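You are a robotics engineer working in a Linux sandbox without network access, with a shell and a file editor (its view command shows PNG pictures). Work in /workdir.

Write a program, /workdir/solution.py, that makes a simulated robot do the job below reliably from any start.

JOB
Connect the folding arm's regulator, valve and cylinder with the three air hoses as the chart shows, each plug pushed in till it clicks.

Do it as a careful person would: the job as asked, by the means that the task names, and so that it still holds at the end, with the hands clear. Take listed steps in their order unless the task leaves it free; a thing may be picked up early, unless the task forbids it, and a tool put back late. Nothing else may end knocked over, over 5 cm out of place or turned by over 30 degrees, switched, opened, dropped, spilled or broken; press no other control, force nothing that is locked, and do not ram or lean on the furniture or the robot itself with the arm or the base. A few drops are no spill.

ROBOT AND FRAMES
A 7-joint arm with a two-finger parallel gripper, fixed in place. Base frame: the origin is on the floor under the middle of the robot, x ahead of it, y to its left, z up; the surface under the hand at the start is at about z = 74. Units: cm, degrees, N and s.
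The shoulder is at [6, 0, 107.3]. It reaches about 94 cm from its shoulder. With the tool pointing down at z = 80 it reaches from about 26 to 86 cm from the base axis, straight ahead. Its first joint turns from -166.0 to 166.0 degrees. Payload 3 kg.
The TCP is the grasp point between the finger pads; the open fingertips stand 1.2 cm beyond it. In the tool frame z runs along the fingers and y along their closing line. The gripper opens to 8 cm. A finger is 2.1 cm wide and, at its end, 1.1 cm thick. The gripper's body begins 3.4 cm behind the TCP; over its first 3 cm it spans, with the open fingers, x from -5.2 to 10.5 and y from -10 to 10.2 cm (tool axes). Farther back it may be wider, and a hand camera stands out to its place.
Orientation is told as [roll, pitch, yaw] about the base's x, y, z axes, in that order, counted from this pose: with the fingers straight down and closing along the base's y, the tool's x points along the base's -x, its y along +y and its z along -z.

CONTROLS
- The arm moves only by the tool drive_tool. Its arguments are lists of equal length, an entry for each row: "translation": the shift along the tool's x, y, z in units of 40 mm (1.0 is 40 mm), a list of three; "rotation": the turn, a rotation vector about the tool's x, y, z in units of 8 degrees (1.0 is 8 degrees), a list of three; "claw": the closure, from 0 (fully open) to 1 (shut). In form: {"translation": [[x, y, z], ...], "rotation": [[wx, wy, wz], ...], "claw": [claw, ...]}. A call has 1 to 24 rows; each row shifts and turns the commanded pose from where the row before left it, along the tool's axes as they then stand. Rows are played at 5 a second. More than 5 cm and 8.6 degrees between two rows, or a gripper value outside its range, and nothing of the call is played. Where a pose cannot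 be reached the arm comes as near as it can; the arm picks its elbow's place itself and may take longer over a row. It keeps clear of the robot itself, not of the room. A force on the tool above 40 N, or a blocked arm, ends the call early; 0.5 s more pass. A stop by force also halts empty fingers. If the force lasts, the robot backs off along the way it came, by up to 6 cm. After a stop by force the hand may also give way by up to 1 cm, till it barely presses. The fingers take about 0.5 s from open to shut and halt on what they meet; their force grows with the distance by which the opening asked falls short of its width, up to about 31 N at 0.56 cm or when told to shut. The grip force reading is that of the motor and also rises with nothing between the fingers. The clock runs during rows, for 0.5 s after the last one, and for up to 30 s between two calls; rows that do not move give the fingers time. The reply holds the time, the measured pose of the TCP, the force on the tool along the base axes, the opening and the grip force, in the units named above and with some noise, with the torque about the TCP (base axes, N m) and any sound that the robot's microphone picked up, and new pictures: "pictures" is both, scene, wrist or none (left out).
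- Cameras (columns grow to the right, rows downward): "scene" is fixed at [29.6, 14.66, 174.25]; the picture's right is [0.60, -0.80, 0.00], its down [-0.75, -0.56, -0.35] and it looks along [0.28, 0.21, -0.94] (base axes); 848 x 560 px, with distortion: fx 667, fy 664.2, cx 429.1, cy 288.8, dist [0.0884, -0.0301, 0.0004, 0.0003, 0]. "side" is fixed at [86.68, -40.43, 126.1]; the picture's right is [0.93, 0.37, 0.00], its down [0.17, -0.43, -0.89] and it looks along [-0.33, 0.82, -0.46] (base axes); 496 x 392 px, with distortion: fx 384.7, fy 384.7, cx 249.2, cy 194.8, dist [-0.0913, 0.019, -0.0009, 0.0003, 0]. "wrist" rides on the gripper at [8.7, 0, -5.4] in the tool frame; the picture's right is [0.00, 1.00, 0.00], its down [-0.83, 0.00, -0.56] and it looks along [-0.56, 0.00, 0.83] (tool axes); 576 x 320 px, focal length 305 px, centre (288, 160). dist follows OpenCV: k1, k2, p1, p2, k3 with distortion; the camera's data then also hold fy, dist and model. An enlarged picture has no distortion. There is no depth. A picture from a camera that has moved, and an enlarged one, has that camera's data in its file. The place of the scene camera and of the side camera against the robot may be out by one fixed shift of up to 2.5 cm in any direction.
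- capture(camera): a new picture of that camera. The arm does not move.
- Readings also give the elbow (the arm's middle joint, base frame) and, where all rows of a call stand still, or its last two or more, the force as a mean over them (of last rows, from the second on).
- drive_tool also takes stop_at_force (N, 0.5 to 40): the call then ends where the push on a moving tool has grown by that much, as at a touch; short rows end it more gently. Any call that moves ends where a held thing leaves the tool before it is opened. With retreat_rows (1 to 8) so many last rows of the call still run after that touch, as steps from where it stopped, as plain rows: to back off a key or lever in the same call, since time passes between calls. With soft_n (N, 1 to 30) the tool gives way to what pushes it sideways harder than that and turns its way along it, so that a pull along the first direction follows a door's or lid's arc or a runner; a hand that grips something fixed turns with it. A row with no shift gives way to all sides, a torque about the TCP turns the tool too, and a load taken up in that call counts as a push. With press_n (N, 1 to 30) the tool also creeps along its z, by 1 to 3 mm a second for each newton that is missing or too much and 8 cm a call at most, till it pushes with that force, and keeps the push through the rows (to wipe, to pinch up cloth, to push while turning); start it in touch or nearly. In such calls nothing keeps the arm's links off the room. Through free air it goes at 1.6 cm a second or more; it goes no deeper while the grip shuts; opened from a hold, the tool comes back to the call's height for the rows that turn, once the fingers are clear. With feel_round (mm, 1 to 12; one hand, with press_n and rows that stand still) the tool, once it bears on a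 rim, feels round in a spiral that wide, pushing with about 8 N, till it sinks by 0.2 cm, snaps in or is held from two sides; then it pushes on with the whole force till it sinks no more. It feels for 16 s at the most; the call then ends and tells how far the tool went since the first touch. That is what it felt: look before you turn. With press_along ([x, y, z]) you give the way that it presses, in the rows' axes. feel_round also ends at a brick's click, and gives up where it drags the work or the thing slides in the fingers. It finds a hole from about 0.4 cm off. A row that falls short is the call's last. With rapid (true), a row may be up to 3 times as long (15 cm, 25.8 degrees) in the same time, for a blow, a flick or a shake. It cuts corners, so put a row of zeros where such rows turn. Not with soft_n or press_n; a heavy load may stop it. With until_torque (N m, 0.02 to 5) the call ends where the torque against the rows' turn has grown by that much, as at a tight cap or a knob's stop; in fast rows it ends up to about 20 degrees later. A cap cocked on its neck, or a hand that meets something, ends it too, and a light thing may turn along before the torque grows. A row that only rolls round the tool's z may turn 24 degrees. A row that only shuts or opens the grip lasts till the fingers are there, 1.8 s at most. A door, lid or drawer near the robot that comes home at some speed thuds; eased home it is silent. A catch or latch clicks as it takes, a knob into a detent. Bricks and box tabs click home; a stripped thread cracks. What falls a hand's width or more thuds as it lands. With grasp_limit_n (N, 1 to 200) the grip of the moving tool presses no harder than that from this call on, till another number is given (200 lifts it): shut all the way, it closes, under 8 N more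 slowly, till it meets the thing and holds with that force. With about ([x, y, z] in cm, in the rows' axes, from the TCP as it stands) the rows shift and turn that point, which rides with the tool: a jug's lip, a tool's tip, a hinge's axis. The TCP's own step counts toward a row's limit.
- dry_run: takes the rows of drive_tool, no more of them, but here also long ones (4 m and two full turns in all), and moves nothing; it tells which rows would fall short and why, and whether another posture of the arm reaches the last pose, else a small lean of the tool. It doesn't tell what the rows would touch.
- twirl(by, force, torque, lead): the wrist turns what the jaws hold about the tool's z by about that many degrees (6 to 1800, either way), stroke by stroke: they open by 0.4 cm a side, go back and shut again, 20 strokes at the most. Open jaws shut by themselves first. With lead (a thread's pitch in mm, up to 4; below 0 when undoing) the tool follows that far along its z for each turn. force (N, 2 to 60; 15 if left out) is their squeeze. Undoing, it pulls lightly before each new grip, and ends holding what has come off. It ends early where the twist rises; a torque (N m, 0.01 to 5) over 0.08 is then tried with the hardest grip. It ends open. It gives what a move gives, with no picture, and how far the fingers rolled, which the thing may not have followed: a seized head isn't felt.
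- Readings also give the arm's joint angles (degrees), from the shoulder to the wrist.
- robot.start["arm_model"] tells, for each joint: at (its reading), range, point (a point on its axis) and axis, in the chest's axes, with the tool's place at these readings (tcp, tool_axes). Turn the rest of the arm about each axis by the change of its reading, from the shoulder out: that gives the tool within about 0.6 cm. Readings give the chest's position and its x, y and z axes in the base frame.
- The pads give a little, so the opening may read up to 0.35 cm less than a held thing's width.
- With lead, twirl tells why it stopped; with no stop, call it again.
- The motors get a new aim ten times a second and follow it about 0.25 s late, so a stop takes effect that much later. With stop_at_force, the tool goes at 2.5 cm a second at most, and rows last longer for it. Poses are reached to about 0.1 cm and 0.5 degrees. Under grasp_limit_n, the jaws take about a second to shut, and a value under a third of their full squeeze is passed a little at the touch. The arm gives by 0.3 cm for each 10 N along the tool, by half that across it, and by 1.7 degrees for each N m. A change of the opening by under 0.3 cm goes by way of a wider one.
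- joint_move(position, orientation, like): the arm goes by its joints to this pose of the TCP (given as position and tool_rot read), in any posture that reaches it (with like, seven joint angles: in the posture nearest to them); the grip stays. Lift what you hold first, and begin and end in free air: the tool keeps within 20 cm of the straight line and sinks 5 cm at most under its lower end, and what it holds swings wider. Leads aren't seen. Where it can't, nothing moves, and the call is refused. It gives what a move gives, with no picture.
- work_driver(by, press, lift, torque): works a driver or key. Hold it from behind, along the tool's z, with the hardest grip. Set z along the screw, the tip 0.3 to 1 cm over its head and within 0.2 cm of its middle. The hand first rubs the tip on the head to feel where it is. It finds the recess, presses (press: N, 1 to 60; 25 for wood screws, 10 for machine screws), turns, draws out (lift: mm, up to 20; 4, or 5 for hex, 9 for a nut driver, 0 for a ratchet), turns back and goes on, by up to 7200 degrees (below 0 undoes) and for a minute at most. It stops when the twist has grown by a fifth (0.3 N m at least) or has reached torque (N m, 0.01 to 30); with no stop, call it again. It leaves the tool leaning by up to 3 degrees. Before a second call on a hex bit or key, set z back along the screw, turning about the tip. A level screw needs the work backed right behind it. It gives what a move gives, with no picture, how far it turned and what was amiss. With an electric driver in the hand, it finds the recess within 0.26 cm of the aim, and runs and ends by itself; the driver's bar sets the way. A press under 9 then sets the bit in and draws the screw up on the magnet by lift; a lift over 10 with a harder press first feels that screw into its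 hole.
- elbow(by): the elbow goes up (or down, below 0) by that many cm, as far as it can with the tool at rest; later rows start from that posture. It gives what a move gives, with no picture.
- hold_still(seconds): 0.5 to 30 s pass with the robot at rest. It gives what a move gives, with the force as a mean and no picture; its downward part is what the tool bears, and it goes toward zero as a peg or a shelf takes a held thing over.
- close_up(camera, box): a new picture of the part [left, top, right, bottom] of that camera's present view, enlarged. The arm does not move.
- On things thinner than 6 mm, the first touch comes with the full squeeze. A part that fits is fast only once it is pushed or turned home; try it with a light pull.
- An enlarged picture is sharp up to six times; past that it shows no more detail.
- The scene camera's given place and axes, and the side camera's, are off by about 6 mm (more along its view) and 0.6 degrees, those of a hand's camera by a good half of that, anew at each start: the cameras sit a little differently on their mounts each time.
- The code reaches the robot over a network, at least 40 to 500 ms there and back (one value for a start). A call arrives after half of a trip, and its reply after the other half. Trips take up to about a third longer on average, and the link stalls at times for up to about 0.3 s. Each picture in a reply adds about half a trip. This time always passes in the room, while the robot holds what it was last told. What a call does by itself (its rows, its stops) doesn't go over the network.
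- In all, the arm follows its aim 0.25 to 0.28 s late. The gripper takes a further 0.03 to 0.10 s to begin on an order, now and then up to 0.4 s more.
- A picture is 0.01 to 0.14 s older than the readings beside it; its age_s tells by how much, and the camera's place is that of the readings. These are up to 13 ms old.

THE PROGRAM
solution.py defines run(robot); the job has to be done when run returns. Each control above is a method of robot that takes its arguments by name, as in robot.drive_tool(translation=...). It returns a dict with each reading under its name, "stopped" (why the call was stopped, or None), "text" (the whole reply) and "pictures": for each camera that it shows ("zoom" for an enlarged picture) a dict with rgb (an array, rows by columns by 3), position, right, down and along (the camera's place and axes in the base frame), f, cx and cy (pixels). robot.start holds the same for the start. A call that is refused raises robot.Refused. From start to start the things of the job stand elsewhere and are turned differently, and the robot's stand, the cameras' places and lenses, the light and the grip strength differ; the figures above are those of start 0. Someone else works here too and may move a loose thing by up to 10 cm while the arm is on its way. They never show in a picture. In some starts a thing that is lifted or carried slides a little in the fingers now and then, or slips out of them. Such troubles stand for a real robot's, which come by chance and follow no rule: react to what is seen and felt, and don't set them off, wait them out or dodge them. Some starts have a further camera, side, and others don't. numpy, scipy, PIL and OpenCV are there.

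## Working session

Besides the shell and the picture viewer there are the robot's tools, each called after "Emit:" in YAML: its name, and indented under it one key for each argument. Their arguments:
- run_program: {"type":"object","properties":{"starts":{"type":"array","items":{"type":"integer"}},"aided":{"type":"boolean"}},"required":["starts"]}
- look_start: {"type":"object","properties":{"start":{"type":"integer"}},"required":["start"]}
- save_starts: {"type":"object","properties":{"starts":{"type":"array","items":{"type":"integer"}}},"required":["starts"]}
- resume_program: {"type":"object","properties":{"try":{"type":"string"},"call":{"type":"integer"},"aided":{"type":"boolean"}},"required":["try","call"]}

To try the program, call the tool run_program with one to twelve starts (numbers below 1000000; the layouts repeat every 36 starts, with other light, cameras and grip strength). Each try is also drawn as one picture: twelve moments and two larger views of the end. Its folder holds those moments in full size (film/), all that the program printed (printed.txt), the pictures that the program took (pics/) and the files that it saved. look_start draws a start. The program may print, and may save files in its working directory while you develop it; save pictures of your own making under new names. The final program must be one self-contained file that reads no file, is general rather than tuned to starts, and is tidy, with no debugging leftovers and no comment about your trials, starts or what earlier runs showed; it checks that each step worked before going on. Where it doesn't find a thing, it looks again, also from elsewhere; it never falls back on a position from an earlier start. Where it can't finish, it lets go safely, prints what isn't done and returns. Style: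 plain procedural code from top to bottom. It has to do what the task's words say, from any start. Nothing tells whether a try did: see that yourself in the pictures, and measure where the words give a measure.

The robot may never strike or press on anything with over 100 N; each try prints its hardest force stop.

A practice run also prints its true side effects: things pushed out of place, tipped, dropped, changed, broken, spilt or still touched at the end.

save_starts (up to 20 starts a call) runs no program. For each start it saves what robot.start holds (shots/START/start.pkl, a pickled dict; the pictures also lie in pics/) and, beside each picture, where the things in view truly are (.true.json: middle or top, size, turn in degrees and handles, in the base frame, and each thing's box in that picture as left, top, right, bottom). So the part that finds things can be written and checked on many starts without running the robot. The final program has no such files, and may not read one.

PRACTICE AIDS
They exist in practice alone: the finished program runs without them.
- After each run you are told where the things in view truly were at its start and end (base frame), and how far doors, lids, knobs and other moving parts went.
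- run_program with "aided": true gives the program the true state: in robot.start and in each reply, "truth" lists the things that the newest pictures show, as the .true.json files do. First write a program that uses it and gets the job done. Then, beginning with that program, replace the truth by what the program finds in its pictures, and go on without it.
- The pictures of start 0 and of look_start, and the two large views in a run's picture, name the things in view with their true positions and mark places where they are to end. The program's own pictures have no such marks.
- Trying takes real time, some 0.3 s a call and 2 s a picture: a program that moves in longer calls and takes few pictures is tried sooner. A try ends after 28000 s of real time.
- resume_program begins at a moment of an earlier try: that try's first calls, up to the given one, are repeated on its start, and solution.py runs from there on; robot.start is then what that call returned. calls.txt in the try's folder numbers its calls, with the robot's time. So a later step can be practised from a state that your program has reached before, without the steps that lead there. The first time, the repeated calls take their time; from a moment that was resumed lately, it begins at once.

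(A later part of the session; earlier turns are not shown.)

View /workdir/v/a.png

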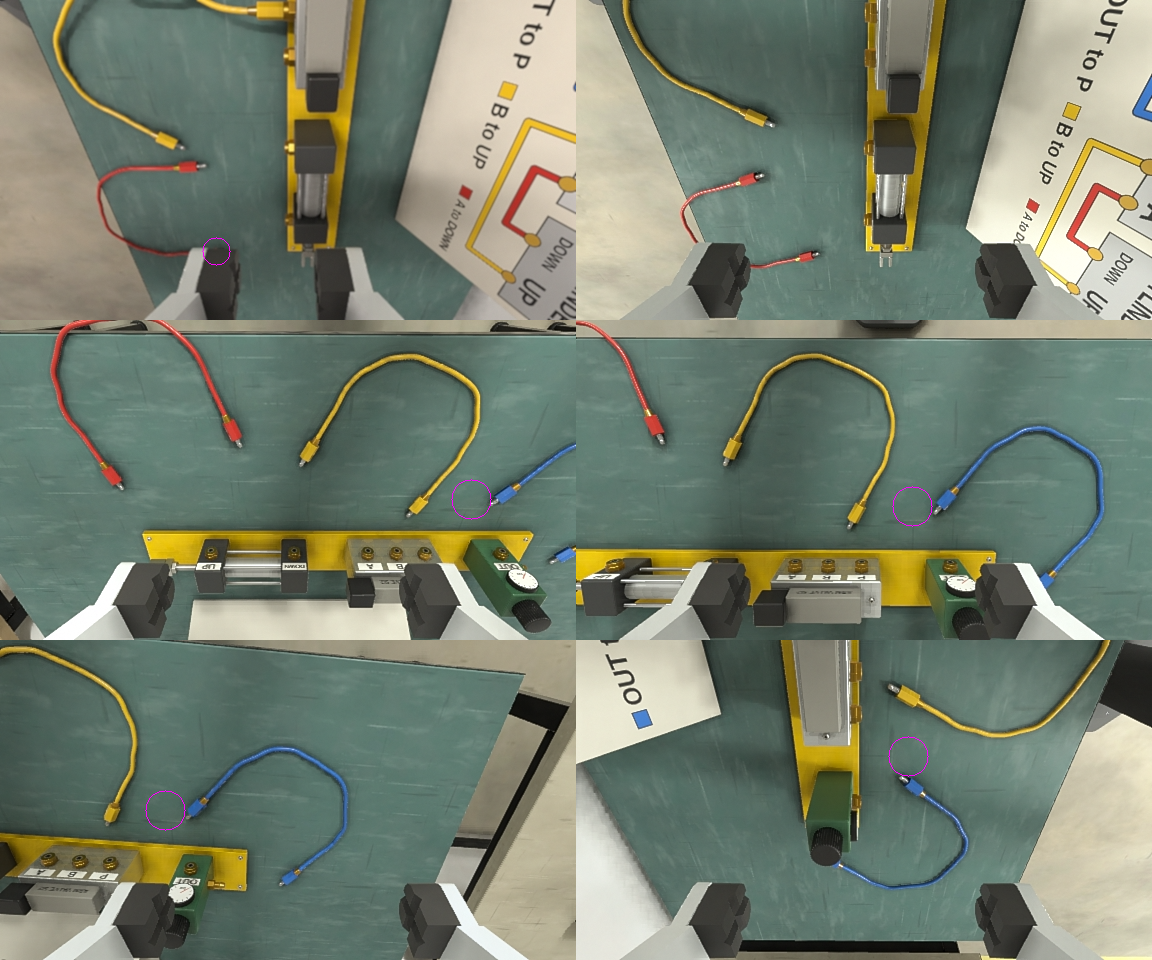

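```bash
cd /workdir; ls; cat b.sh; wc -l src/*.py solution_v030.py; sh b.sh final; cmp solution.py solution_v030.py && echo same
```

```text
b.sh
ba.py
col.py
dep.py
ed.py
geo.py
jr.py
lib.py
mk.py
mont.py
mp.py
mvd.py
pics
resume.txt
resume_do.py
runs
shots
solution.py
solution_v030.py
src
src_v014
src_v028
st.py
start0
t_bez.py
t_col.py
t_dbg.py
t_dec.py
t_plan.py
t_plugs.py
t_rough.py
t_sc.py
t_show.py
tri.py
v
vs.py
cd /workdir; python3 mk.py $1 src/a_head.py src/b_move.py src/c_rail.py src/d_plugs.py src/e_plan.py src/f_act.py $( [ -z "$1" ] && echo src/z_dev.py ); python3 -c "import solution"
    71 src/a_head.py
   271 src/b_move.py
   137 src/c_rail.py
   203 src/d_plugs.py
   252 src/e_plan.py
   226 src/f_act.py
    15 src/x_collect.py
    34 src/z_dev.py
  1140 solution_v030.py
  2349 total
same
```

```bash
cd /workdir; cat src/a_head.py src/b_move.py
```

```text
"""Connect the regulator, the valve and the cylinder with the three air hoses.

The hand camera finds the rail and is calibrated on its six ports. From then on all is told in the
rail's frame: the origin is on the bench under the mouth of port B, x points into the ports, y to
the left and z up. A pose is [x, y, z, heading, tilt, roll] in cm and degrees; with a positive tilt
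the fingers point forward and the camera hangs low behind them. A plug is [x, y, z, heading, pitch].

Each round looks the bench over and then does one thing: it pushes a plug into its port till it
clicks, or it draws a plug that the fingers can't get at into the open. When all six have clicked,
close-ups tell whether each sits right against its port, and one that doesn't is pressed again.
"""
import cv2
import numpy as np
from scipy.optimize import least_squares
from scipy.spatial import cKDTree
from scipy.spatial.transform import Rotation

# The chart: each hose with its left and its right port.
CHART = {"blue": ("OUT", "P"), "yellow": ("B", "UP"), "red": ("A", "DOWN")}
COLOURS = tuple(CHART)

# When each port has its turn, other things being equal: the valve's crowded ports come first.
PORT_TURN = {"B": 0.0, "P": 0.3, "A": 0.4, "UP": 1.8, "OUT": 1.9, "DOWN": 2.0}
ROUNDS = 32

# The rail and what stands on it. Boxes are given by two corners.
BENCH_HEIGHT = 74.0
PORT_Y = {"OUT": 16.5, "P": 4.5, "B": 0.0, "A": -4.5, "DOWN": -16.0, "UP": -29.0}
PORT_Z = 5.15
PLATE = np.array([[0.4, -41.5, 0.0], [9.4, 24.5, 0.8]])
FIXTURES = np.array([
    PLATE,
    [[1.0, 14.2, 0.8], [5.6, 18.8, 13.1]],     # regulator
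    [[0.3, 14.5, 8.5], [1.0, 18.5, 12.5]],     # its gauge
    [[1.6, 14.8, 13.1], [5.0, 18.2, 16.6]],    # its knob
    [[2.5, 18.8, 4.3], [4.1, 21.6, 6.0]],      # its inlet
    [[1.0, -7.0, 0.8], [5.6, 7.0, 8.4]],       # valve
    [[1.6, -7.8, 8.4], [5.0, 5.0, 11.4]],      # its solenoid
    [[1.0, -41.0, 0.8], [5.8, -14.0, 8.4]],    # cylinder
    [[10.0, -45.0, 0.0], [40.0, 28.0, 27.0]],  # where the chart stands
] + [[[0.0, y - 1.0, PORT_Z - 1.0], [1.0, y + 1.0, PORT_Z + 1.1]] for y in PORT_Y.values()])

# The tilts at which the hand clears what stands over each port, the best first.
PORT_TILTS = {"OUT": (30,), "P": (22, 16, 30), "B": (22, 16, 30), "A": (22, 16, 30),
              "DOWN": (20, 12, 6, 30), "UP": (20, 12, 6, 30)}

# A plug, measured from the middle of its hexagon along its axis.
HEX_HALF, HEX_FLAT, TIP = 1.35, 0.74, 2.75
PLUG_PARTS = ((0.0, 1.35, 0.8), (-1.8, 0.5, 0.42), (-2.8, 0.6, 0.33))    # middle, half length, radius
GRIP_BACK = 0.55
PLUG_WIDTH, HOSE_WIDTH = 1.5, 0.5    # as the fingers read them

# The arm in the base frame, and the hand in the tool frame.
SHOULDER = np.array([6.0, 0.0, 107.3])
UPPER_ARM, FOREARM = 32.66, 39.28
FINGERS_DOWN = np.diag([-1.0, 1.0, -1.0])
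CAMERA_PLACE = np.array([8.7, 0.0, -5.35])
CAMERA_AXES = np.array([[0.0, 1.0, 0.0], [-0.8275, 0.0, -0.5614], [-0.5614, 0.0, 0.8275]])
HAND_BODY = np.array([
    [[-1.9, -10.2, -4.6], [1.9, 10.2, -3.4]],
    [[-2.9, -10.2, -12.0], [2.9, 10.2, -4.6]],
    [[-5.3, -1.5, -8.4], [-2.8, 1.5, -4.7]],
    [[2.9, -1.5, -9.0], [11.2, 1.5, -6.6]],
    [[7.0, -1.4, -6.6], [9.8, 1.4, -5.1]],
    [[-6.0, -6.0, -28.0], [6.0, 6.0, -12.0]],
])
FINGER_ROW = 254    # below this row the fingers are in the hand camera's picture
FULL_GAP = 8.0
TRAVEL_Z, CARRY_Z, DRAG_LIFT = 24.0, 8.3, 2.0
UP = np.array([0.0, 0.0, 1.0])
AHEAD = np.array([1.0, 0.0, 0.0])


# ---------------------------------------------------------------- geometry

def turn(heading, tilt=0.0, roll=0.0):
    """The axes (columns) of a frame whose x points along the heading and rises by the tilt."""
    return Rotation.from_euler("ZYX", [heading, -tilt, roll], degrees=True).as_matrix()


def tool_axes(pose):
    return turn(*pose[3:]) @ FINGERS_DOWN


def shifted(pose, by):
    return np.r_[pose[:3] + by, pose[3:]]


def wrapped(heading):
    """The heading in the range through which the wrist can turn."""
    return (heading + 150.0) % 360.0 - 150.0


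def port_mouth(port):
    return np.array([0.0, PORT_Y[port], PORT_Z])


def seat(port):
    """The plug as it sits when it is home in this port."""
    return np.r_[port_mouth(port) - HEX_HALF * AHEAD, 0.0, 0.0]


def in_frame_of(plug, points):
    return (points - plug[:3]) @ turn(plug[3], plug[4])


def box_distance(points, box):
    """The signed distance of points from a box."""
    beyond = np.maximum(box[0] - points, points - box[1])
    return np.linalg.norm(np.maximum(beyond, 0.0), axis=-1) + np.minimum(beyond.max(axis=-1), 0.0)


def in_base(bot, pose):
    """A pose as the robot tells it: position, and roll, pitch and yaw."""
    angles = Rotation.from_matrix(bot["axes"] @ turn(*pose[3:])).as_euler("xyz", degrees=True)
    return bot["origin"] + bot["axes"] @ pose[:3], angles


def corner(a, b, opposite):
    """The angle between the sides a and b of a triangle."""
    return np.degrees(np.arccos(np.clip((a ** 2 + b ** 2 - opposite ** 2) / (2.0 * a * b), -1.0, 1.0)))


def joint_guess(bot, pose):
    """Roughly the joint angles at this pose, with the elbow straight up."""
    along = bot["axes"] @ tool_axes(pose)[:, 2]
    flange = bot["origin"] + bot["axes"] @ pose[:3] - 20.7 * along - SHOULDER
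    bearing = np.degrees(np.arctan2(flange[1], flange[0]))
    lean = np.degrees(np.arctan2(along @ turn(bearing)[:, 0], -along[2]))
    wrist = flange - 8.8 * turn(bearing, lean)[:, 0]
    span = np.linalg.norm(wrist)
    shoulder = np.degrees(np.arccos(wrist[2] / span)) - corner(UPPER_ARM, span, FOREARM) - 14.6
    elbow = 206.8 - corner(UPPER_ARM, FOREARM, span)
    yaw = np.degrees(np.arctan2(bot["axes"][1, 0], bot["axes"][0, 0])) + pose[3]
    return [bearing, shoulder, 0.0, elbow, 0.0, 180.0 - shoulder - elbow - lean, bearing - yaw]


def joint_room(bot, pose):
    """How many degrees the elbow and the wrist have to spare at this pose."""
    joints = joint_guess(bot, pose)
    return min(joints[3] - 42.0, 157.0 - joints[3], joints[5] + 28.0, joints[6] + 198.0, 108.0 - joints[6])


# ---------------------------------------------------------------- moving

def take_reply(bot, reply):
    bot["reply"] = reply
    bot["heard"] += " " + str(reply.get("heard") or "")
    return reply


def tool_pose(bot):
    reply = bot["reply"]
    place = bot["axes"].T @ (np.array(reply["position"]) - bot["origin"])
    axes = bot["axes"].T @ Rotation.from_euler("xyz", reply["tool_rot"], degrees=True).as_matrix()
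    heading, pitch, roll = Rotation.from_matrix(axes).as_euler("ZYX", degrees=True)
    return np.r_[place, wrapped(heading), -pitch, roll]


def row_between(here, there):
    """The translation and the rotation of the row for drive_tool that leads from here to there."""
    axes = tool_axes(here)
    spin = Rotation.from_matrix(axes.T @ tool_axes(there)).as_rotvec(degrees=True)
    return (axes.T @ (there[:3] - here[:3]) / 4.0).tolist(), (spin / 8.0).tolist()


def move(bot, *poses, step=4.0, rest=0, **options):
    """Go through the poses in straight lines. Tells whether the arm got to the end."""
    way = [tool_pose(bot)]
    for goal in poses:
        change = goal - way[-1]
        count = int(max(np.linalg.norm(change[:3]) / step, np.linalg.norm(change[3:]) / 6.5)) + 1
        way += list(np.linspace(way[-1], goal, count + 1)[1:])
    way += way[-1:] * rest
    for first in range(0, len(way) - 1, 24):
        part = way[first:first + 25]
        shifts, turns = zip(*map(row_between, part, part[1:]))
        reply = take_reply(bot, bot["robot"].drive_tool(
            translation=list(shifts), rotation=list(turns), claw=[bot["claw"]] * len(shifts), **options))
        miss = tool_pose(bot) - part[-1]
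        note("   mv", tool_pose(bot).round(1), reply["joint angles"], reply["contact_force"], reply["finger_gap"], reply.get("heard") or "")  #dev
        if reply["stopped"] or np.linalg.norm(miss[:3]) > 1.2 or np.abs(miss[3:]).max() > 5.0:
            (note if options.get("stop_at_force") == 18 or (reply["stopped"] and options.get("stop_at_force", 40) < 7) else print)("   stop:", (reply["stopped"] or "short")[15:50], tool_pose(bot).round(1), "goal", poses[-1].round(1))  #dev
            return False
    return True


def drawn_in(bot, pose):
    """The pose, drawn in toward the robot as far as it is out of reach."""
    inward = (bot["axes"].T @ (SHOULDER - bot["origin"]) - pose[:3]) * [1.0, 1.0, 0.0]
    for _ in range(40):
        if joint_guess(bot, pose)[3] > 53.0:
            break
        pose = shifted(pose, inward / np.linalg.norm(inward))
    return pose


def aloft(bot, pose):
    """The pose over this one from which the hand can go anywhere."""
    return drawn_in(bot, np.r_[pose[:2], TRAVEL_Z, pose[3], min(pose[4], 5.0), 0.0])


def wrist_over(bot):
    """Whether the wrist has turned over. The hand can then only go up if it tilts forward."""
    joints = bot["reply"]["joint angles"]
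    return abs(joints[4]) > 90.0 and joints[5] < 0.0


def wound(bot):
    """How far the arm has wound its shoulder or its wrist round."""
    joints = bot["reply"]["joint angles"]
    return max(abs(joints[2]), abs(joints[4]) - 20.0)


def rise(bot):
    """Take the empty hand up. A hose that hangs on it is shed by turning to one side."""
    for swing in (70.0, -140.0, 70.0, 0.0):
        here = tool_pose(bot)
        top = np.r_[here[:2], TRAVEL_Z, here[3], 50.0, 0.0] if wrist_over(bot) else aloft(bot, here)
        over_rail = np.r_[here[:2], max(here[2], 12.0), here[3:]]
        if here[2] > TRAVEL_Z - 1.0 or move(bot, over_rail, top, stop_at_force=4):
            break
        here = tool_pose(bot)
        if here[2] > 11.0 and bot["reply"]["stopped"]:
            lower = np.r_[min(here[0], -4.0), here[1], max(here[2] - 4.0, 11.0), here[3:]]
            move(bot, lower, lower + [-4.0, 0.0, 0.0, swing, 0.0, 0.0], stop_at_force=8)
    if wound(bot) > 28.0:
        unwind(bot)


def unwind(bot):
    """Bring the arm back to its plain posture, high over the bench."""
    here = tool_pose(bot)
    joints = bot["reply"]["joint angles"]  #dev
    clear = np.array([-14.0, np.clip(here[1], -20.0, 15.0), 38.0])
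    move(bot, np.r_[clear, here[3], 70.0 if wrist_over(bot) else here[4], 0.0])
    plain = np.r_[clear, 0.0, 0.0, 0.0]
    position, angles = in_base(bot, plain)
    try:
        take_reply(bot, bot["robot"].joint_move(
            position=position.tolist(), orientation=angles.tolist(), like=joint_guess(bot, plain)))
        note("   unwound", joints, bot["reply"]["joint angles"], bot["reply"]["stopped"])  #dev
    except bot["robot"].Refused:
        print("The arm could not be unwound; going on as it is.")


def settle_on(bot, pose, within=0.08, **options):
    """Take out what the arm's friction leaves of the way to a pose close by."""
    for _ in range(3):
        miss = pose - tool_pose(bot)
        if np.linalg.norm(miss[:3]) < within and np.abs(miss[3:]).max() < 0.8:
            break
        if not move(bot, pose - 0.25 * miss, **options):
            return False
    return True


def set_gap(bot, gap):
    """Open or shut the fingers where they stand, and tell the opening that they then have."""
    bot["claw"] = float(np.clip(1.0 - gap / FULL_GAP, 0.0, 1.0))
    still = [[0.0, 0.0, 0.0]] * 3
    reply = bot["robot"].drive_tool(translation=still, rotation=still, claw=[bot["claw"]] * 3)
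    return take_reply(bot, reply)["finger_gap"]


# ---------------------------------------------------------------- cameras

def make_view(bot, picture, on_hand=True):
    """A picture with its camera in the working frame, and the hand camera's mount put right."""
    axes = np.array([picture["right"], picture["down"], picture["along"]], float) @ bot["axes"]
    view = {
        "rgb": np.asarray(picture["rgb"]),
        "place": bot["axes"].T @ (np.asarray(picture["position"], float) - bot["origin"]),
        "axes": axes,
        "focal": np.array([picture["f"], picture.get("fy", picture["f"])], float),
        "centre": np.array([picture["cx"], picture["cy"]], float) - 0.5,
        "dist": np.asarray(picture.get("dist", np.zeros(5)), float),
    }
    return remounted(view, bot["mount"]) if on_hand else view


def remounted(view, mount):
    """The view of a camera that is shifted and turned on its mount, along its own axes."""
    axes = Rotation.from_rotvec(mount[3:], degrees=True).as_matrix().T @ view["axes"]
    return dict(view, place=view["place"] + mount[:3] @ view["axes"], axes=axes)


def project(view, points):
    """The pixels of points, and their depths."""
    local = (points - view["place"]) @ view["axes"].T
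    depth = local[..., 2]
    flat = local[..., :2] / np.maximum(depth, 0.1)[..., None]
    if view["dist"].any():
        square = np.minimum((flat ** 2).sum(axis=-1, keepdims=True), 1.5)
        flat = flat * (1.0 + view["dist"][0] * square + view["dist"][1] * square ** 2)
    return flat * view["focal"] + view["centre"], depth


def sample(view, image, points):
    """What an image of this view holds at a grid of points; 0 outside the picture."""
    pixels = project(view, points)[0].astype(np.float32)
    return cv2.remap(image, pixels[..., 0], pixels[..., 1], cv2.INTER_LINEAR)


def ramp(values, low, high):
    return np.clip((values - low) / (high - low), 0.0, 1.0)


def colour_maps(rgb):
    """For each hose colour, how much each pixel has it, from 0 to 1."""
    def over_half(strength, least):
        peak = np.clip(cv2.dilate(strength, np.ones((5, 5))), least, 1.35 * least)
        return ramp(strength / peak, 0.4, 0.75)

    r, g, b = np.moveaxis(rgb.astype(np.float32) + 5.0, 2, 0)
    redness, yellowness = (r - g) / (r + g), (g - b) / (g + b)
    return {
        "blue": over_half(0.03 - yellowness, 0.23),
        "red": over_half(redness + 0.1, 0.45) * (1.0 - ramp(yellowness, 0.2, 0.32)),
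        "yellow": over_half(yellowness - 0.03, 0.36) * ramp(redness, -0.14, -0.06),
    }


def aiming_pose(bot, target, heading, tilt, roll, distance, low=0.0):
    """The pose from which the hand camera sees the target, that far below its picture's middle."""
    axes = turn(heading, tilt, roll) @ FINGERS_DOWN
    sight = axes @ (CAMERA_AXES[2] + low * CAMERA_AXES[1])
    place = target - distance * sight / np.linalg.norm(sight) - axes @ CAMERA_PLACE
    return drawn_in(bot, np.r_[place, heading, tilt, roll])


def hand_view(bot):
    return make_view(bot, bot["robot"].capture(camera="wrist")["pictures"]["wrist"])


def view_from(bot, pose):
    for _ in range(2):
        if wound(bot) > 75.0:
            rise(bot)
        if move(bot, pose, rest=2) or wound(bot) <= 75.0:
            break
    return hand_view(bot)
```

```bash
cd /workdir; cat src/d_plugs.py
```

```text
# ---------------------------------------------------------------- finding hoses and plugs

def sight_lines(view, pixels):
    """The directions in which the hand camera sees these pixels."""
    flat = (pixels - view["centre"]) / view["focal"]
    lines = np.concatenate([flat, np.ones_like(flat[..., :1])], axis=-1) @ view["axes"]
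    return lines / np.linalg.norm(lines, axis=-1, keepdims=True)


def read_colours(view):
    """Add to a view, for each colour: where it shows, where it could be told at all, and how many
    pixels deep each pixel lies within it."""
    maps = colour_maps(view["rgb"])
    in_sight = np.ones(view["rgb"].shape[:2], np.float32)
    in_sight[FINGER_ROW:] = 0.0
    off_rail = in_sight.copy()
    lines = sight_lines(view, np.indices(in_sight.shape[::-1]).T).astype(np.float32) + 1e-9
    for low, high in (FIXTURES + [[-0.1], [0.1]] - view["place"]).astype(np.float32):
        enters, leaves = np.minimum(low / lines, high / lines), np.maximum(low / lines, high / lines)
        off_rail[np.maximum(enters.max(axis=-1), 0.0) < leaves.min(axis=-1)] = 0.0
    maps["yellow"] = maps["yellow"] * off_rail
    for colour in COLOURS:
        own = maps[colour] * in_sight
        others = cv2.dilate(np.max([maps[c] for c in COLOURS if c != colour], axis=0), np.ones((3, 3)))
        bridged = np.minimum(cv2.morphologyEx(own, cv2.MORPH_CLOSE, np.ones((9, 9))), others)
        solid = cv2.resize(np.maximum(own, bridged), None, fx=3, fy=3) > 0.5
        inside = cv2.distanceTransform(solid.astype(np.uint8), cv2.DIST_L2, 5) / 3.0
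        told = np.where(own > 0.5, 1.0, (1.0 - others) * (off_rail if colour == "yellow" else in_sight))
        view[colour] = np.dstack([own, told, inside[1::3, 1::3]]).astype(np.float32)
    return view


def carve(views):
    """For each colour, the points over the bench that have it in all views that show them: rows of
    x, y, z and the half width of the thing there."""
    xs, ys, heights = np.arange(-48.0, 12.0, 0.25), np.arange(-68.0, 54.0, 0.25), np.arange(0.35, 8.0, 0.4)
    ground = np.stack(np.meshgrid(xs, ys, [0.0]), axis=-1)[:, :, 0]
    total, count, against = np.zeros((3, len(COLOURS), len(heights)) + ground.shape[:2], np.float32)
    for view in views:
        on_ground = ((ground - view["place"]) @ view["axes"].T).astype(np.float32)
        for level, height in enumerate(heights):
            right, down, depth = cv2.split(on_ground + np.float32(height * view["axes"][:, 2]))
            size = np.maximum(depth, 0.1) / np.float32(view["focal"][0])
            u, v = right / size + np.float32(view["centre"][0]), down / size + np.float32(view["centre"][1])
            for index, colour in enumerate(COLOURS):
                own, told, inside = cv2.split(cv2.remap(view[colour], u, v, cv2.INTER_LINEAR))
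                total[index, level] += told * inside * size
                count[index, level] += told
                against[index, level] += told * (1.0 - own)
    enough = count > np.where(heights < 1.3, 1.6, 2.6)[:, None, None]
    widths = np.where(enough & (against < 0.2 * count + 0.1), total / np.maximum(count, 1.0), 0.0)
    clouds = {}
    for colour, width in zip(COLOURS, widths):
        level = (width - 0.012 * heights[:, None, None]).argmax(axis=0)
        width = np.take_along_axis(width, level[None], axis=0)[0]
        clouds[colour] = np.dstack([ground[..., :2], heights[level], width])[width > 0.1]
    return clouds


def plug_outline(plug, place, lines):
    """By how much lines of sight miss a plug [x, y, z, heading, pitch] and the root of its hose."""
    axes = turn(plug[3], plug[4])
    start, lines = (place - plug[:3]) @ axes, lines @ axes
    across = np.maximum(np.hypot(lines[:, 1], lines[:, 2]), 0.05)
    nearest = start - ((lines[:, 1:] @ start[1:]) / across ** 2)[:, None] * lines
    off_axis = np.hypot(nearest[:, 1], nearest[:, 2])
    misses = []
    for middle, half, radius in PLUG_PARTS:
        chord = np.sqrt(np.maximum(radius ** 2 - off_axis ** 2, 1e-3))
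        past_end = (np.abs(nearest[:, 0] - middle) - half) * across - chord * np.abs(lines[:, 0])
        misses.append(np.maximum(off_axis - radius, past_end))
    return np.min(misses, axis=0), nearest[:, 0]


def patches_around(views, colour, point):
    """The pixels round a point in each view: camera, lines of sight, colour, weight, pixel size."""
    patches = []
    for view in views:
        pixel, depth = project(view, point)
        size = max(depth, 3.0) / view["focal"][0]
        steps = np.arange(-3.8, 3.8, max(size, 0.1)) / size
        pixels = (pixel + np.stack(np.meshgrid(steps, steps), axis=-1)).astype(np.float32)
        own, told, _ = cv2.remap(view[colour], pixels, None, cv2.INTER_LINEAR).reshape(-1, 3).T
        lines = sight_lines(view, pixels.reshape(-1, 2))
        patches.append((view["place"], lines[told > 0.05], own[told > 0.05], told[told > 0.05], max(size, 0.1)))
    return patches


def outline_errors(plug, patches):
    """For each patch, how its pixels differ from the plug's outline, and the weight of those near it."""
    for place, lines, own, told, size in patches:
        miss, along = plug_outline(plug, place, lines)
        told = told * (1.0 - ramp(-along, 2.6, 3.0))
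        yield (ramp(-miss, -size, size) - own) * told, told * (miss < 0.35) * size ** 2


def misfit(plug, patches):
    return sum((errors ** 2).sum() for errors, _ in outline_errors(plug, patches))


def faults(plug, patches):
    """For each patch that shows the plug, the share of its outline that does not agree."""
    return [np.average(np.abs(errors), weights=near) for errors, near in outline_errors(plug, patches)
            if near.sum() > 3.0]


def fit_plug(patches, guess):
    """The plug that fits the patches best and does not dip into the bench."""
    def misses(plug):
        dip = max(HEX_FLAT + HEX_HALF * abs(np.sin(np.radians(plug[4]))) - plug[2] - 0.04, 0.0)
        outline = [errors for errors, _ in outline_errors(plug, patches)]
        return np.concatenate(outline + [[0.05 * plug[4], 60.0 * dip]])

    return least_squares(misses, guess, x_scale=[0.1, 0.1, 0.1, 3.0, 3.0], max_nfev=20, ftol=1e-4).x


def find_plugs(views, colour, cloud):
    """The plugs of a colour that lie about, the best fit first."""
    found = []
    thick = cloud[cloud[:, 3] > 0.5]
    for port in PORT_Y:
        thick = thick[np.linalg.norm(thick[:, :3] - seat(port)[:3], axis=1) > 2.4]
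    for _ in range(6):
        if len(thick) == 0:
            break
        spot = thick[thick[:, 3].argmax(), :3]
        thick = thick[np.linalg.norm(thick[:, :2] - spot[:2], axis=1) > 1.6]
        patches = patches_around(views, colour, spot)
        guesses = [np.r_[spot, heading, 0.0] for heading in range(-150, 210, 15)]
        plug = fit_plug(patches, min(guesses, key=lambda guess: misfit(guess, patches)))
        shares = faults(plug, patches)
        note("  cand", colour, spot.round(1), plug.round(2), np.round(shares, 2))  #dev
        if len(shares) >= 2 and np.mean(shares) < 0.2 and all(
                np.linalg.norm(plug[:3] - seat(port)[:3]) > 1.8 for port in PORT_Y):
            found.append((np.mean(shares), plug))
    plugs = []
    for _, plug in sorted(found, key=lambda entry: entry[0]):
        if all(np.linalg.norm(plug[:3] - other[:3]) > 1.4 for other in plugs):
            plugs.append(plug)
    return plugs


def plug_in_port(views, colour, port):
    """The plug that the views show in this port, however far in, or None."""
    patches = patches_around(views, colour, seat(port)[:3])
    guesses = [seat(port) - [out, 0.0, 0.0, 0.0, 0.0] for out in np.arange(-0.2, 1.5, 0.1)]
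    plug = min(guesses, key=lambda guess: misfit(guess, patches))
    shares = faults(plug, patches)
    note("  port", port, round(plug[0] + HEX_HALF, 2), np.round(shares, 2))  #dev
    if not shares or np.median(shares) > 0.41:
        return None
    return plug - [0.2 * (colour == "yellow"), 0.0, 0.0, 0.0, 0.0]    # the brass port merges with yellow


def survey(bot, variant):
    """Look the bench over: the views, the hoses' points, the plugs in ports and those lying about.
    Each variant looks from other places."""
    rise(bot)
    back, aside, farther = ((0.0, 0.0, 0.0), (-8.0, 4.0, 8.0), (3.0, -5.0, -3.0))[variant % 3]
    looks = [(0.0, -16.0, -90.0, 0.0), (-15.0, -40.0, -10.0, -15.0), (-15.0, -17.0, 0.0, -3.0),
             (-15.0, 5.0, 0.0, -25.0), (-15.0, 30.0, 5.0, -5.0), (0.0, 14.0, 90.0, 0.0)]
    views = []
    for x, y, heading, tilt in looks:
        target = np.array([x + back * (x < 0.0), y + aside, 0.0])
        pose = aiming_pose(bot, target, heading, tilt, 0.0, 44.0 + farther, low=-0.1)
        views.append(read_colours(view_from(bot, pose)))
    scene = {"views": views, "clouds": carve(views), "in_port": {}, "loose": {}}
    for colour, ports in CHART.items():
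        for port in ports:
            plug = plug_in_port(views, colour, port)
            if plug is not None:
                scene["in_port"][port] = plug
        missing = sum(port not in scene["in_port"] for port in ports)
        scene["loose"][colour] = find_plugs(views, colour, scene["clouds"][colour])[:missing]
    keep(bot, scene)  #dev
    return scene


def gap_at_port(view, port):
    """The length of bare grey nipple that a close-up shows between a plug and its port."""
    cell = 0.02
    strip = np.meshgrid(np.arange(-1.6, 0.4, cell), np.linspace(-0.2, 0.2, 9), [0.0])
    rgb = sample(view, view["rgb"].astype(np.float32), port_mouth(port) + np.stack(strip, axis=-1)[:, :, 0])
    chroma = np.ptp(rgb, axis=-1).mean(axis=0)
    full = min(np.median(chroma[:15]), np.median(chroma[-12:])) + 1.0
    blend = 0.035 if port in CHART["blue"] else 0.0    # blue and brass blur into grey where they meet
    return cell * (1.0 - ramp(chroma / full, 0.35, 0.65)).sum() - blend


def ports_gaping(bot):
    """The ports whose plugs are not right home, from close-ups taken along the rail."""
    gaping = []
    for y, heading, ports in ((7.0, 90.0, ("OUT", "P", "B")), (-17.0, -90.0, ("A", "DOWN", "UP"))):
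        view = view_from(bot, aiming_pose(bot, np.array([0.0, y, PORT_Z]), heading, 0.0, 0.0, 38.0))
        for port in ports:
            u, v = np.clip(project(view, port_mouth(port))[0], [48, 27], [528, 293]).astype(int).tolist()
            reply = bot["robot"].close_up(camera="wrist", box=[u - 48, v - 27, u + 48, v + 27])
            print(port, round(gap_at_port(make_view(bot, reply["pictures"]["zoom"]), port), 2), end="\n" if port == "UP" else " ")  #dev
            if gap_at_port(make_view(bot, reply["pictures"]["zoom"]), port) > 0.06:
                gaping.append(port)
    return gaping
```

```bash
cd /workdir; cat src/e_plan.py
```

```text
# ---------------------------------------------------------------- choosing what to do

def box_points(box):
    """Points all over the faces of a box."""
    steps = [np.linspace(low, high, int((high - low) / 0.7) + 2) for low, high in box.T]
    points = np.stack(np.meshgrid(*steps), axis=-1).reshape(-1, 3)
    return points[box_distance(points, box) > -0.01]


def rigid_points(ports):
    """Points on what the hand must not touch: the rail and the plugs in these ports."""
    plugs = [np.array([[-3.7, PORT_Y[port] - 0.85, 0.0], [0.0, PORT_Y[port] + 0.85, PORT_Z + 0.85]])
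             for port in ports]
    points = np.concatenate([box_points(box) for box in list(FIXTURES) + plugs])
    return points[points[:, 0] < 16.0]


def finger_boxes(gap):
    """The fingers at this opening, with the room between them."""
    return [np.array([[-1.05, -gap / 2 - thick, top], [1.05, gap / 2 + thick, end]])
            for thick, top, end in ((1.1, -0.7, 1.2), (1.8, -2.0, -0.7), (2.6, -3.4, -2.0))]


def clearance(pose, boxes, points):
    """The least distance of points from boxes of the hand at this pose."""
    local = (points - pose[:3]) @ tool_axes(pose)
    local = local[(np.abs(local[:, :2]) < 14.0).all(axis=1)]
    return min(box_distance(local, box).min(initial=3.0) for box in boxes)


def hose_points(clouds, colour, held, length=4.0):
    """Points on the hoses and plugs around a place that is to be held, and under them down to the
    bench, without that place itself."""
    parts = []
    for other, cloud in clouds.items():
        cloud = cloud[np.linalg.norm(cloud[:, :2] - held[:2], axis=1) < 15.0]
        along, aside, above = in_frame_of(held, cloud[:, :3]).T
        width = 1.4 + 0.6 * np.maximum(above, 0.0) if other == colour else 0.85
        cloud = cloud[(np.abs(aside) > width) | (np.abs(along) > length) | (above > 2.5)]
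        tops = cloud[:, :3] + cloud[:, 3:] * UP
        parts += [(tops - drop * UP)[tops[:, 2] > drop] for drop in np.arange(0.0, 8.0, 0.8)]
    return np.concatenate(parts)


def grip_pose(thing, tilt, back):
    """The pose for holding a plug or a hose that far behind this place, the fingertips just off
    the bench where it lies on it."""
    lean = np.radians(abs(tilt))
    tips = 1.2 * np.cos(lean) + 1.05 * np.sin(lean)
    place = thing[:3] - back * turn(thing[3], thing[4])[:, 0]
    return np.r_[place[:2], tips + 0.2 + max(place[2] - HEX_FLAT, 0.0), wrapped(thing[3]), tilt, 0.0]


def grip_room(bot, pose, gap, rigid, soft):
    """How much room the hand has to come down to this pose; below 0 it has too little."""
    fingers = finger_boxes(gap)
    if clearance(pose, fingers + list(HAND_BODY), rigid) < 0.25 or pose[4] > 32.0 + 4.0 * (pose[2] - 1.8):
        return -9.0
    joints = min(joint_room(bot, shifted(pose, height * UP)) for height in (0.0, 7.0))
    return min(clearance(pose, fingers[:1], soft), clearance(pose, HAND_BODY, soft) + 1.6, 0.2 * joints, 0.6)


def plug_grip(plug, tilt):
    """The pose for holding a plug with the hand at this tilt against it."""
    return grip_pose(plug, tilt + plug[4], GRIP_BACK)


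def best_style(bot, plug, port, rigid, soft):
    """The best tilt and opening to take a plug with for this port, and the room that they leave."""
    styles = []
    for rank, tilt in enumerate(PORT_TILTS[port]):
        for gap in (3.2, 2.4):
            room = grip_room(bot, plug_grip(plug, tilt), gap, rigid, soft)
            merit = room + (room > 0.0) - 0.1 * rank + 0.3 * gap
            styles.append((merit, {"tilt": tilt, "gap": gap, "room": room}))
    return max(styles, key=lambda entry: entry[0])[1]


def level(plug):
    """The plug, laid flat where it lies on the bench as far as the pictures can tell."""
    return np.r_[plug[:2], HEX_FLAT, plug[3], 0.0] if plug[2] < 0.84 else plug


def pinned(scene, colour):
    """Whether another hose lies across this one."""
    own = scene["clouds"][colour][:, :3]
    for plug in list(scene["in_port"].values()) + sum(scene["loose"].values(), []):
        own = own[np.linalg.norm(own[:, :2] - plug[:2], axis=1) > 3.5]
    for other, cloud in scene["clouds"].items():
        if other != colour and len(own) and len(cloud):
            apart, nearest = cKDTree(cloud[:, :2]).query(own[:, :2])
            pairs = np.stack([own, cloud[nearest, :3]])[:, apart < 0.55]
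            points = np.c_[pairs[..., :2].mean(axis=0), np.maximum(pairs[..., 2].max(axis=0), 0.9)][None]
            if points.size and np.mean([sample(view, view[other][..., 0] - view[colour][..., 0], points)
                                        for view in scene["views"]]) > 0.1:
                return True
    return False


def open_jobs(bot, scene):
    """The plugs that lie about, each with the port that it goes to and its best grip."""
    jobs = []
    for colour, ports in CHART.items():
        ports = [port for port in ports if port not in scene["in_port"]]
        plugs = sorted(scene["loose"][colour], key=lambda plug: -plug[1])
        if len(plugs) == 1:
            ports = sorted(ports, key=lambda port: abs(PORT_Y[port] - plugs[0][1]))
        for plug, port in zip(map(level, plugs), ports):
            style = best_style(bot, plug, port, scene["rigid"], hose_points(scene["clouds"], colour, plug))
            jobs.append(dict(style, colour=colour, plug=plug, port=port, last=len(ports) == 1,
                             pinned=pinned(scene, colour)))
    return jobs


def lies_over_tip(clouds, colour, plug):
    """Whether another hose passes the plug's tip, so that the plug would lift it."""
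    tip = plug[:2] + (TIP - 0.6) * turn(plug[3])[:2, 0]
    return sum((np.linalg.norm(cloud[:, :2] - tip, axis=1) < 1.4).sum()
               for other, cloud in clouds.items() if other != colour) >= 5


def buries(job, port, plug):
    """How far a job's hose, once it is in, would hang over the plug for another port or fence it
    in, from 0 to 1."""
    if port in CHART[job["colour"]]:
        return 0.0
    left, right = (PORT_Y[end] for end in CHART[job["colour"]])
    fenced = job["last"] and right < plug[1] < left and not right <= PORT_Y[port] <= left
    overhang = 11.0 if job["port"] == "UP" else 17.0
    beneath = ramp(-abs(plug[1] - PORT_Y[job["port"]]), -5.0, -2.5)
    return max(beneath, fenced) * ramp(plug[0] + overhang, -4.0, 4.0)


def next_job(jobs, record):
    """The job whose turn it is, and whether its plug is only to be drawn into the open."""
    def rank(job):
        burial = sum(buries(job, other["port"], other["plug"]) - buries(other, job["port"], job["plug"])
                     for other in jobs)
        return (PORT_TURN[job["port"]] + burial + 0.45 * job["pinned"] + 0.25 * (job["room"] <= 0.0)
                + 0.7 * max(record[job["port"]]["rounds"] - 2, 0))

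    job = min(jobs, key=rank)
    if job["room"] <= 0.0 or record[job["port"]]["misses"] >= 2:
        return job, True
    for other in jobs:
        if buries(job, other["port"], other["plug"]) > 0.5:
            mover = job if other["pinned"] and buries(other, job["port"], job["plug"]) > 0.5 else other
            if len(record[mover["port"]]["drags"]) < 2:
                return mover, True
    return job, False


def along_hose(plug, cloud, length):
    """Places on a plug's hose, from the plug on, each with the heading toward the plug."""
    way = -turn(plug[3])[:2, 0]
    point, places = plug[:2] + 2.6 * way, []
    for _ in range(int(length / 1.2)):
        point = point + 1.2 * way
        near = cloud[(np.linalg.norm(cloud[:, :2] - point, axis=1) < 0.9) & (cloud[:, 3] < 0.5)]
        if len(near) >= 4:
            pull = near[:, :2].mean(axis=0) - point
            pull = pull - (pull @ way) * way
            point, way = point + pull, (way + 0.7 * pull) / np.linalg.norm(way + 0.7 * pull)
            places.append(np.r_[point, np.median(near[:, 2]), np.degrees(np.arctan2(-way[1], -way[0])), 0.0])
    return places


def unseen_jobs(bot, scene):
    """Jobs for plugs that are out of sight, each put where its hose is last seen."""
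    jobs = []
    for colour, ports in CHART.items():
        for port, known in (ports, ports[::-1]):
            if known in scene["in_port"] and port not in scene["in_port"] and port not in bot["clicked"]:
                for end in along_hose(scene["in_port"][known], scene["clouds"][colour], 42.0)[-1:]:
                    plug = np.r_[end[:3] - 2.0 * turn(end[3])[:, 0], wrapped(end[3] + 180.0), 0.0]
                    jobs.append({"colour": colour, "plug": plug, "port": port, "room": -9.0,
                                 "last": True, "pinned": False, "unseen": True})
    return jobs


def drag_grips(bot, scene, job):
    """The places on a plug and its hose that the fingers can get at, each with its best grip."""
    plug, colour = job["plug"], job["colour"]
    grips = []
    for place in ([] if job.get("unseen") else [plug]) + along_hose(plug, scene["clouds"][colour], 20.0):
        gap, width = (2.4, PLUG_WIDTH) if place is plug else (1.6, HOSE_WIDTH)
        soft = hose_points(scene["clouds"], colour, place)
        poses = [grip_pose(np.r_[place[:3], place[3] + about, 0.0], tilt, 0.0)
                 for about in (0.0, 180.0) for tilt in (5.0, -15.0, 25.0)]
        rooms = [grip_room(bot, pose, gap, scene["rigid"], soft) - abs(pose[3]) / 600.0 for pose in poses]
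        if max(rooms) > -0.6:
            grips.append({"pose": poses[np.argmax(rooms)], "gap": gap, "width": width, "place": place,
                          "merit": max(rooms) + min(max(rooms), 0.0)})
    return grips


def resting_places(bot, scene, job, jobs, others):
    """Places where a job's plug could lie, each with its merit."""
    plug, port = job["plug"], job["port"]
    heading = wrapped(plug[3])
    heading -= np.clip(heading, -60.0, 60.0) * (abs(heading) > 30.0)
    anchors = [seat(end)[:2] for end in CHART[job["colour"]] if end in scene["in_port"]]
    places = []
    for x in (-9.0, -13.0, -17.0):
        for y in plug[1] + np.arange(-15.0, 15.1, 2.5):
            laid = np.array([x, y, HEX_FLAT, heading, 0.0])
            way = np.linalg.norm(laid[:2] - plug[:2])
            if way >= 4.0 and all(np.linalg.norm(laid[:2] - anchor) < 29.0 for anchor in anchors):
                soft = hose_points(others, job["colour"], laid, 0.0)
                room = min(grip_room(bot, plug_grip(laid, PORT_TILTS[port][0]), gap, scene["rigid"], soft)
                           for gap in (3.2, 5.0))
                burial = sum(buries(other, port, laid) for other in jobs)
                to_cross = sum((y - PORT_Y[other]) * (PORT_Y[port] - PORT_Y[other]) < 0.0
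                               for other in PORT_Y if other not in CHART[job["colour"]])
                merit = room - burial - 0.35 * to_cross - 0.02 * way - 0.015 * abs(y - PORT_Y[port])
                places.append((merit, laid))
    return places


def plan_drag(bot, scene, job, jobs, tried):
    """The best way, unlike those tried, to draw a job's plug into the open: a grip on it or on its
    hose, with the goal to take that grip to. None if there is no way."""
    plug = job["plug"]
    others = {colour: cloud for colour, cloud in scene["clouds"].items() if colour != job["colour"]}
    places = resting_places(bot, scene, job, jobs, others)
    plans = []
    for grip in drag_grips(bot, scene, job):
        pose = grip["pose"]
        distance = np.linalg.norm(pose[:2] - plug[:2])
        for merit, laid in places:
            swing = laid[3] - wrapped(plug[3])
            offset = turn(swing) @ (pose[:3] - plug[:3])
            goal = np.r_[laid[:2] + offset[:2], pose[2], pose[3] + swing, pose[4:]]
            pull = (goal - pose)[:2] @ turn(grip["place"][3])[:2, :2]
            lost = np.hypot(max(pull[0], 0.0), pull[1]) * ramp(distance, 5.0, 15.0)
            again = sum(np.exp(-np.linalg.norm(np.r_[pose[:2], goal[:2]] - earlier) / 5.0) for earlier in tried)
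            cost = 0.05 * distance + 0.12 * lost + 1.5 * again
            plans.append(dict(grip, goal=goal, merit=merit + grip["merit"] - cost))
    best = None
    for plan in sorted(plans, key=lambda plan: -plan["merit"])[:150]:
        if best and best["merit"] >= plan["merit"]:
            break
        steps = np.linspace(plan["pose"], plan["goal"], 11)[1:]
        soft = hose_points(others, job["colour"], steps[4], 0.0)
        rooms = [grip_room(bot, shifted(step, DRAG_LIFT * UP), plan["width"], scene["rigid"], soft)
                 for step in steps]
        plan["merit"] += np.minimum(rooms, 0.0).sum()
        if min(rooms) > -2.0 and (best is None or plan["merit"] > best["merit"]):
            best = plan
    return best
```

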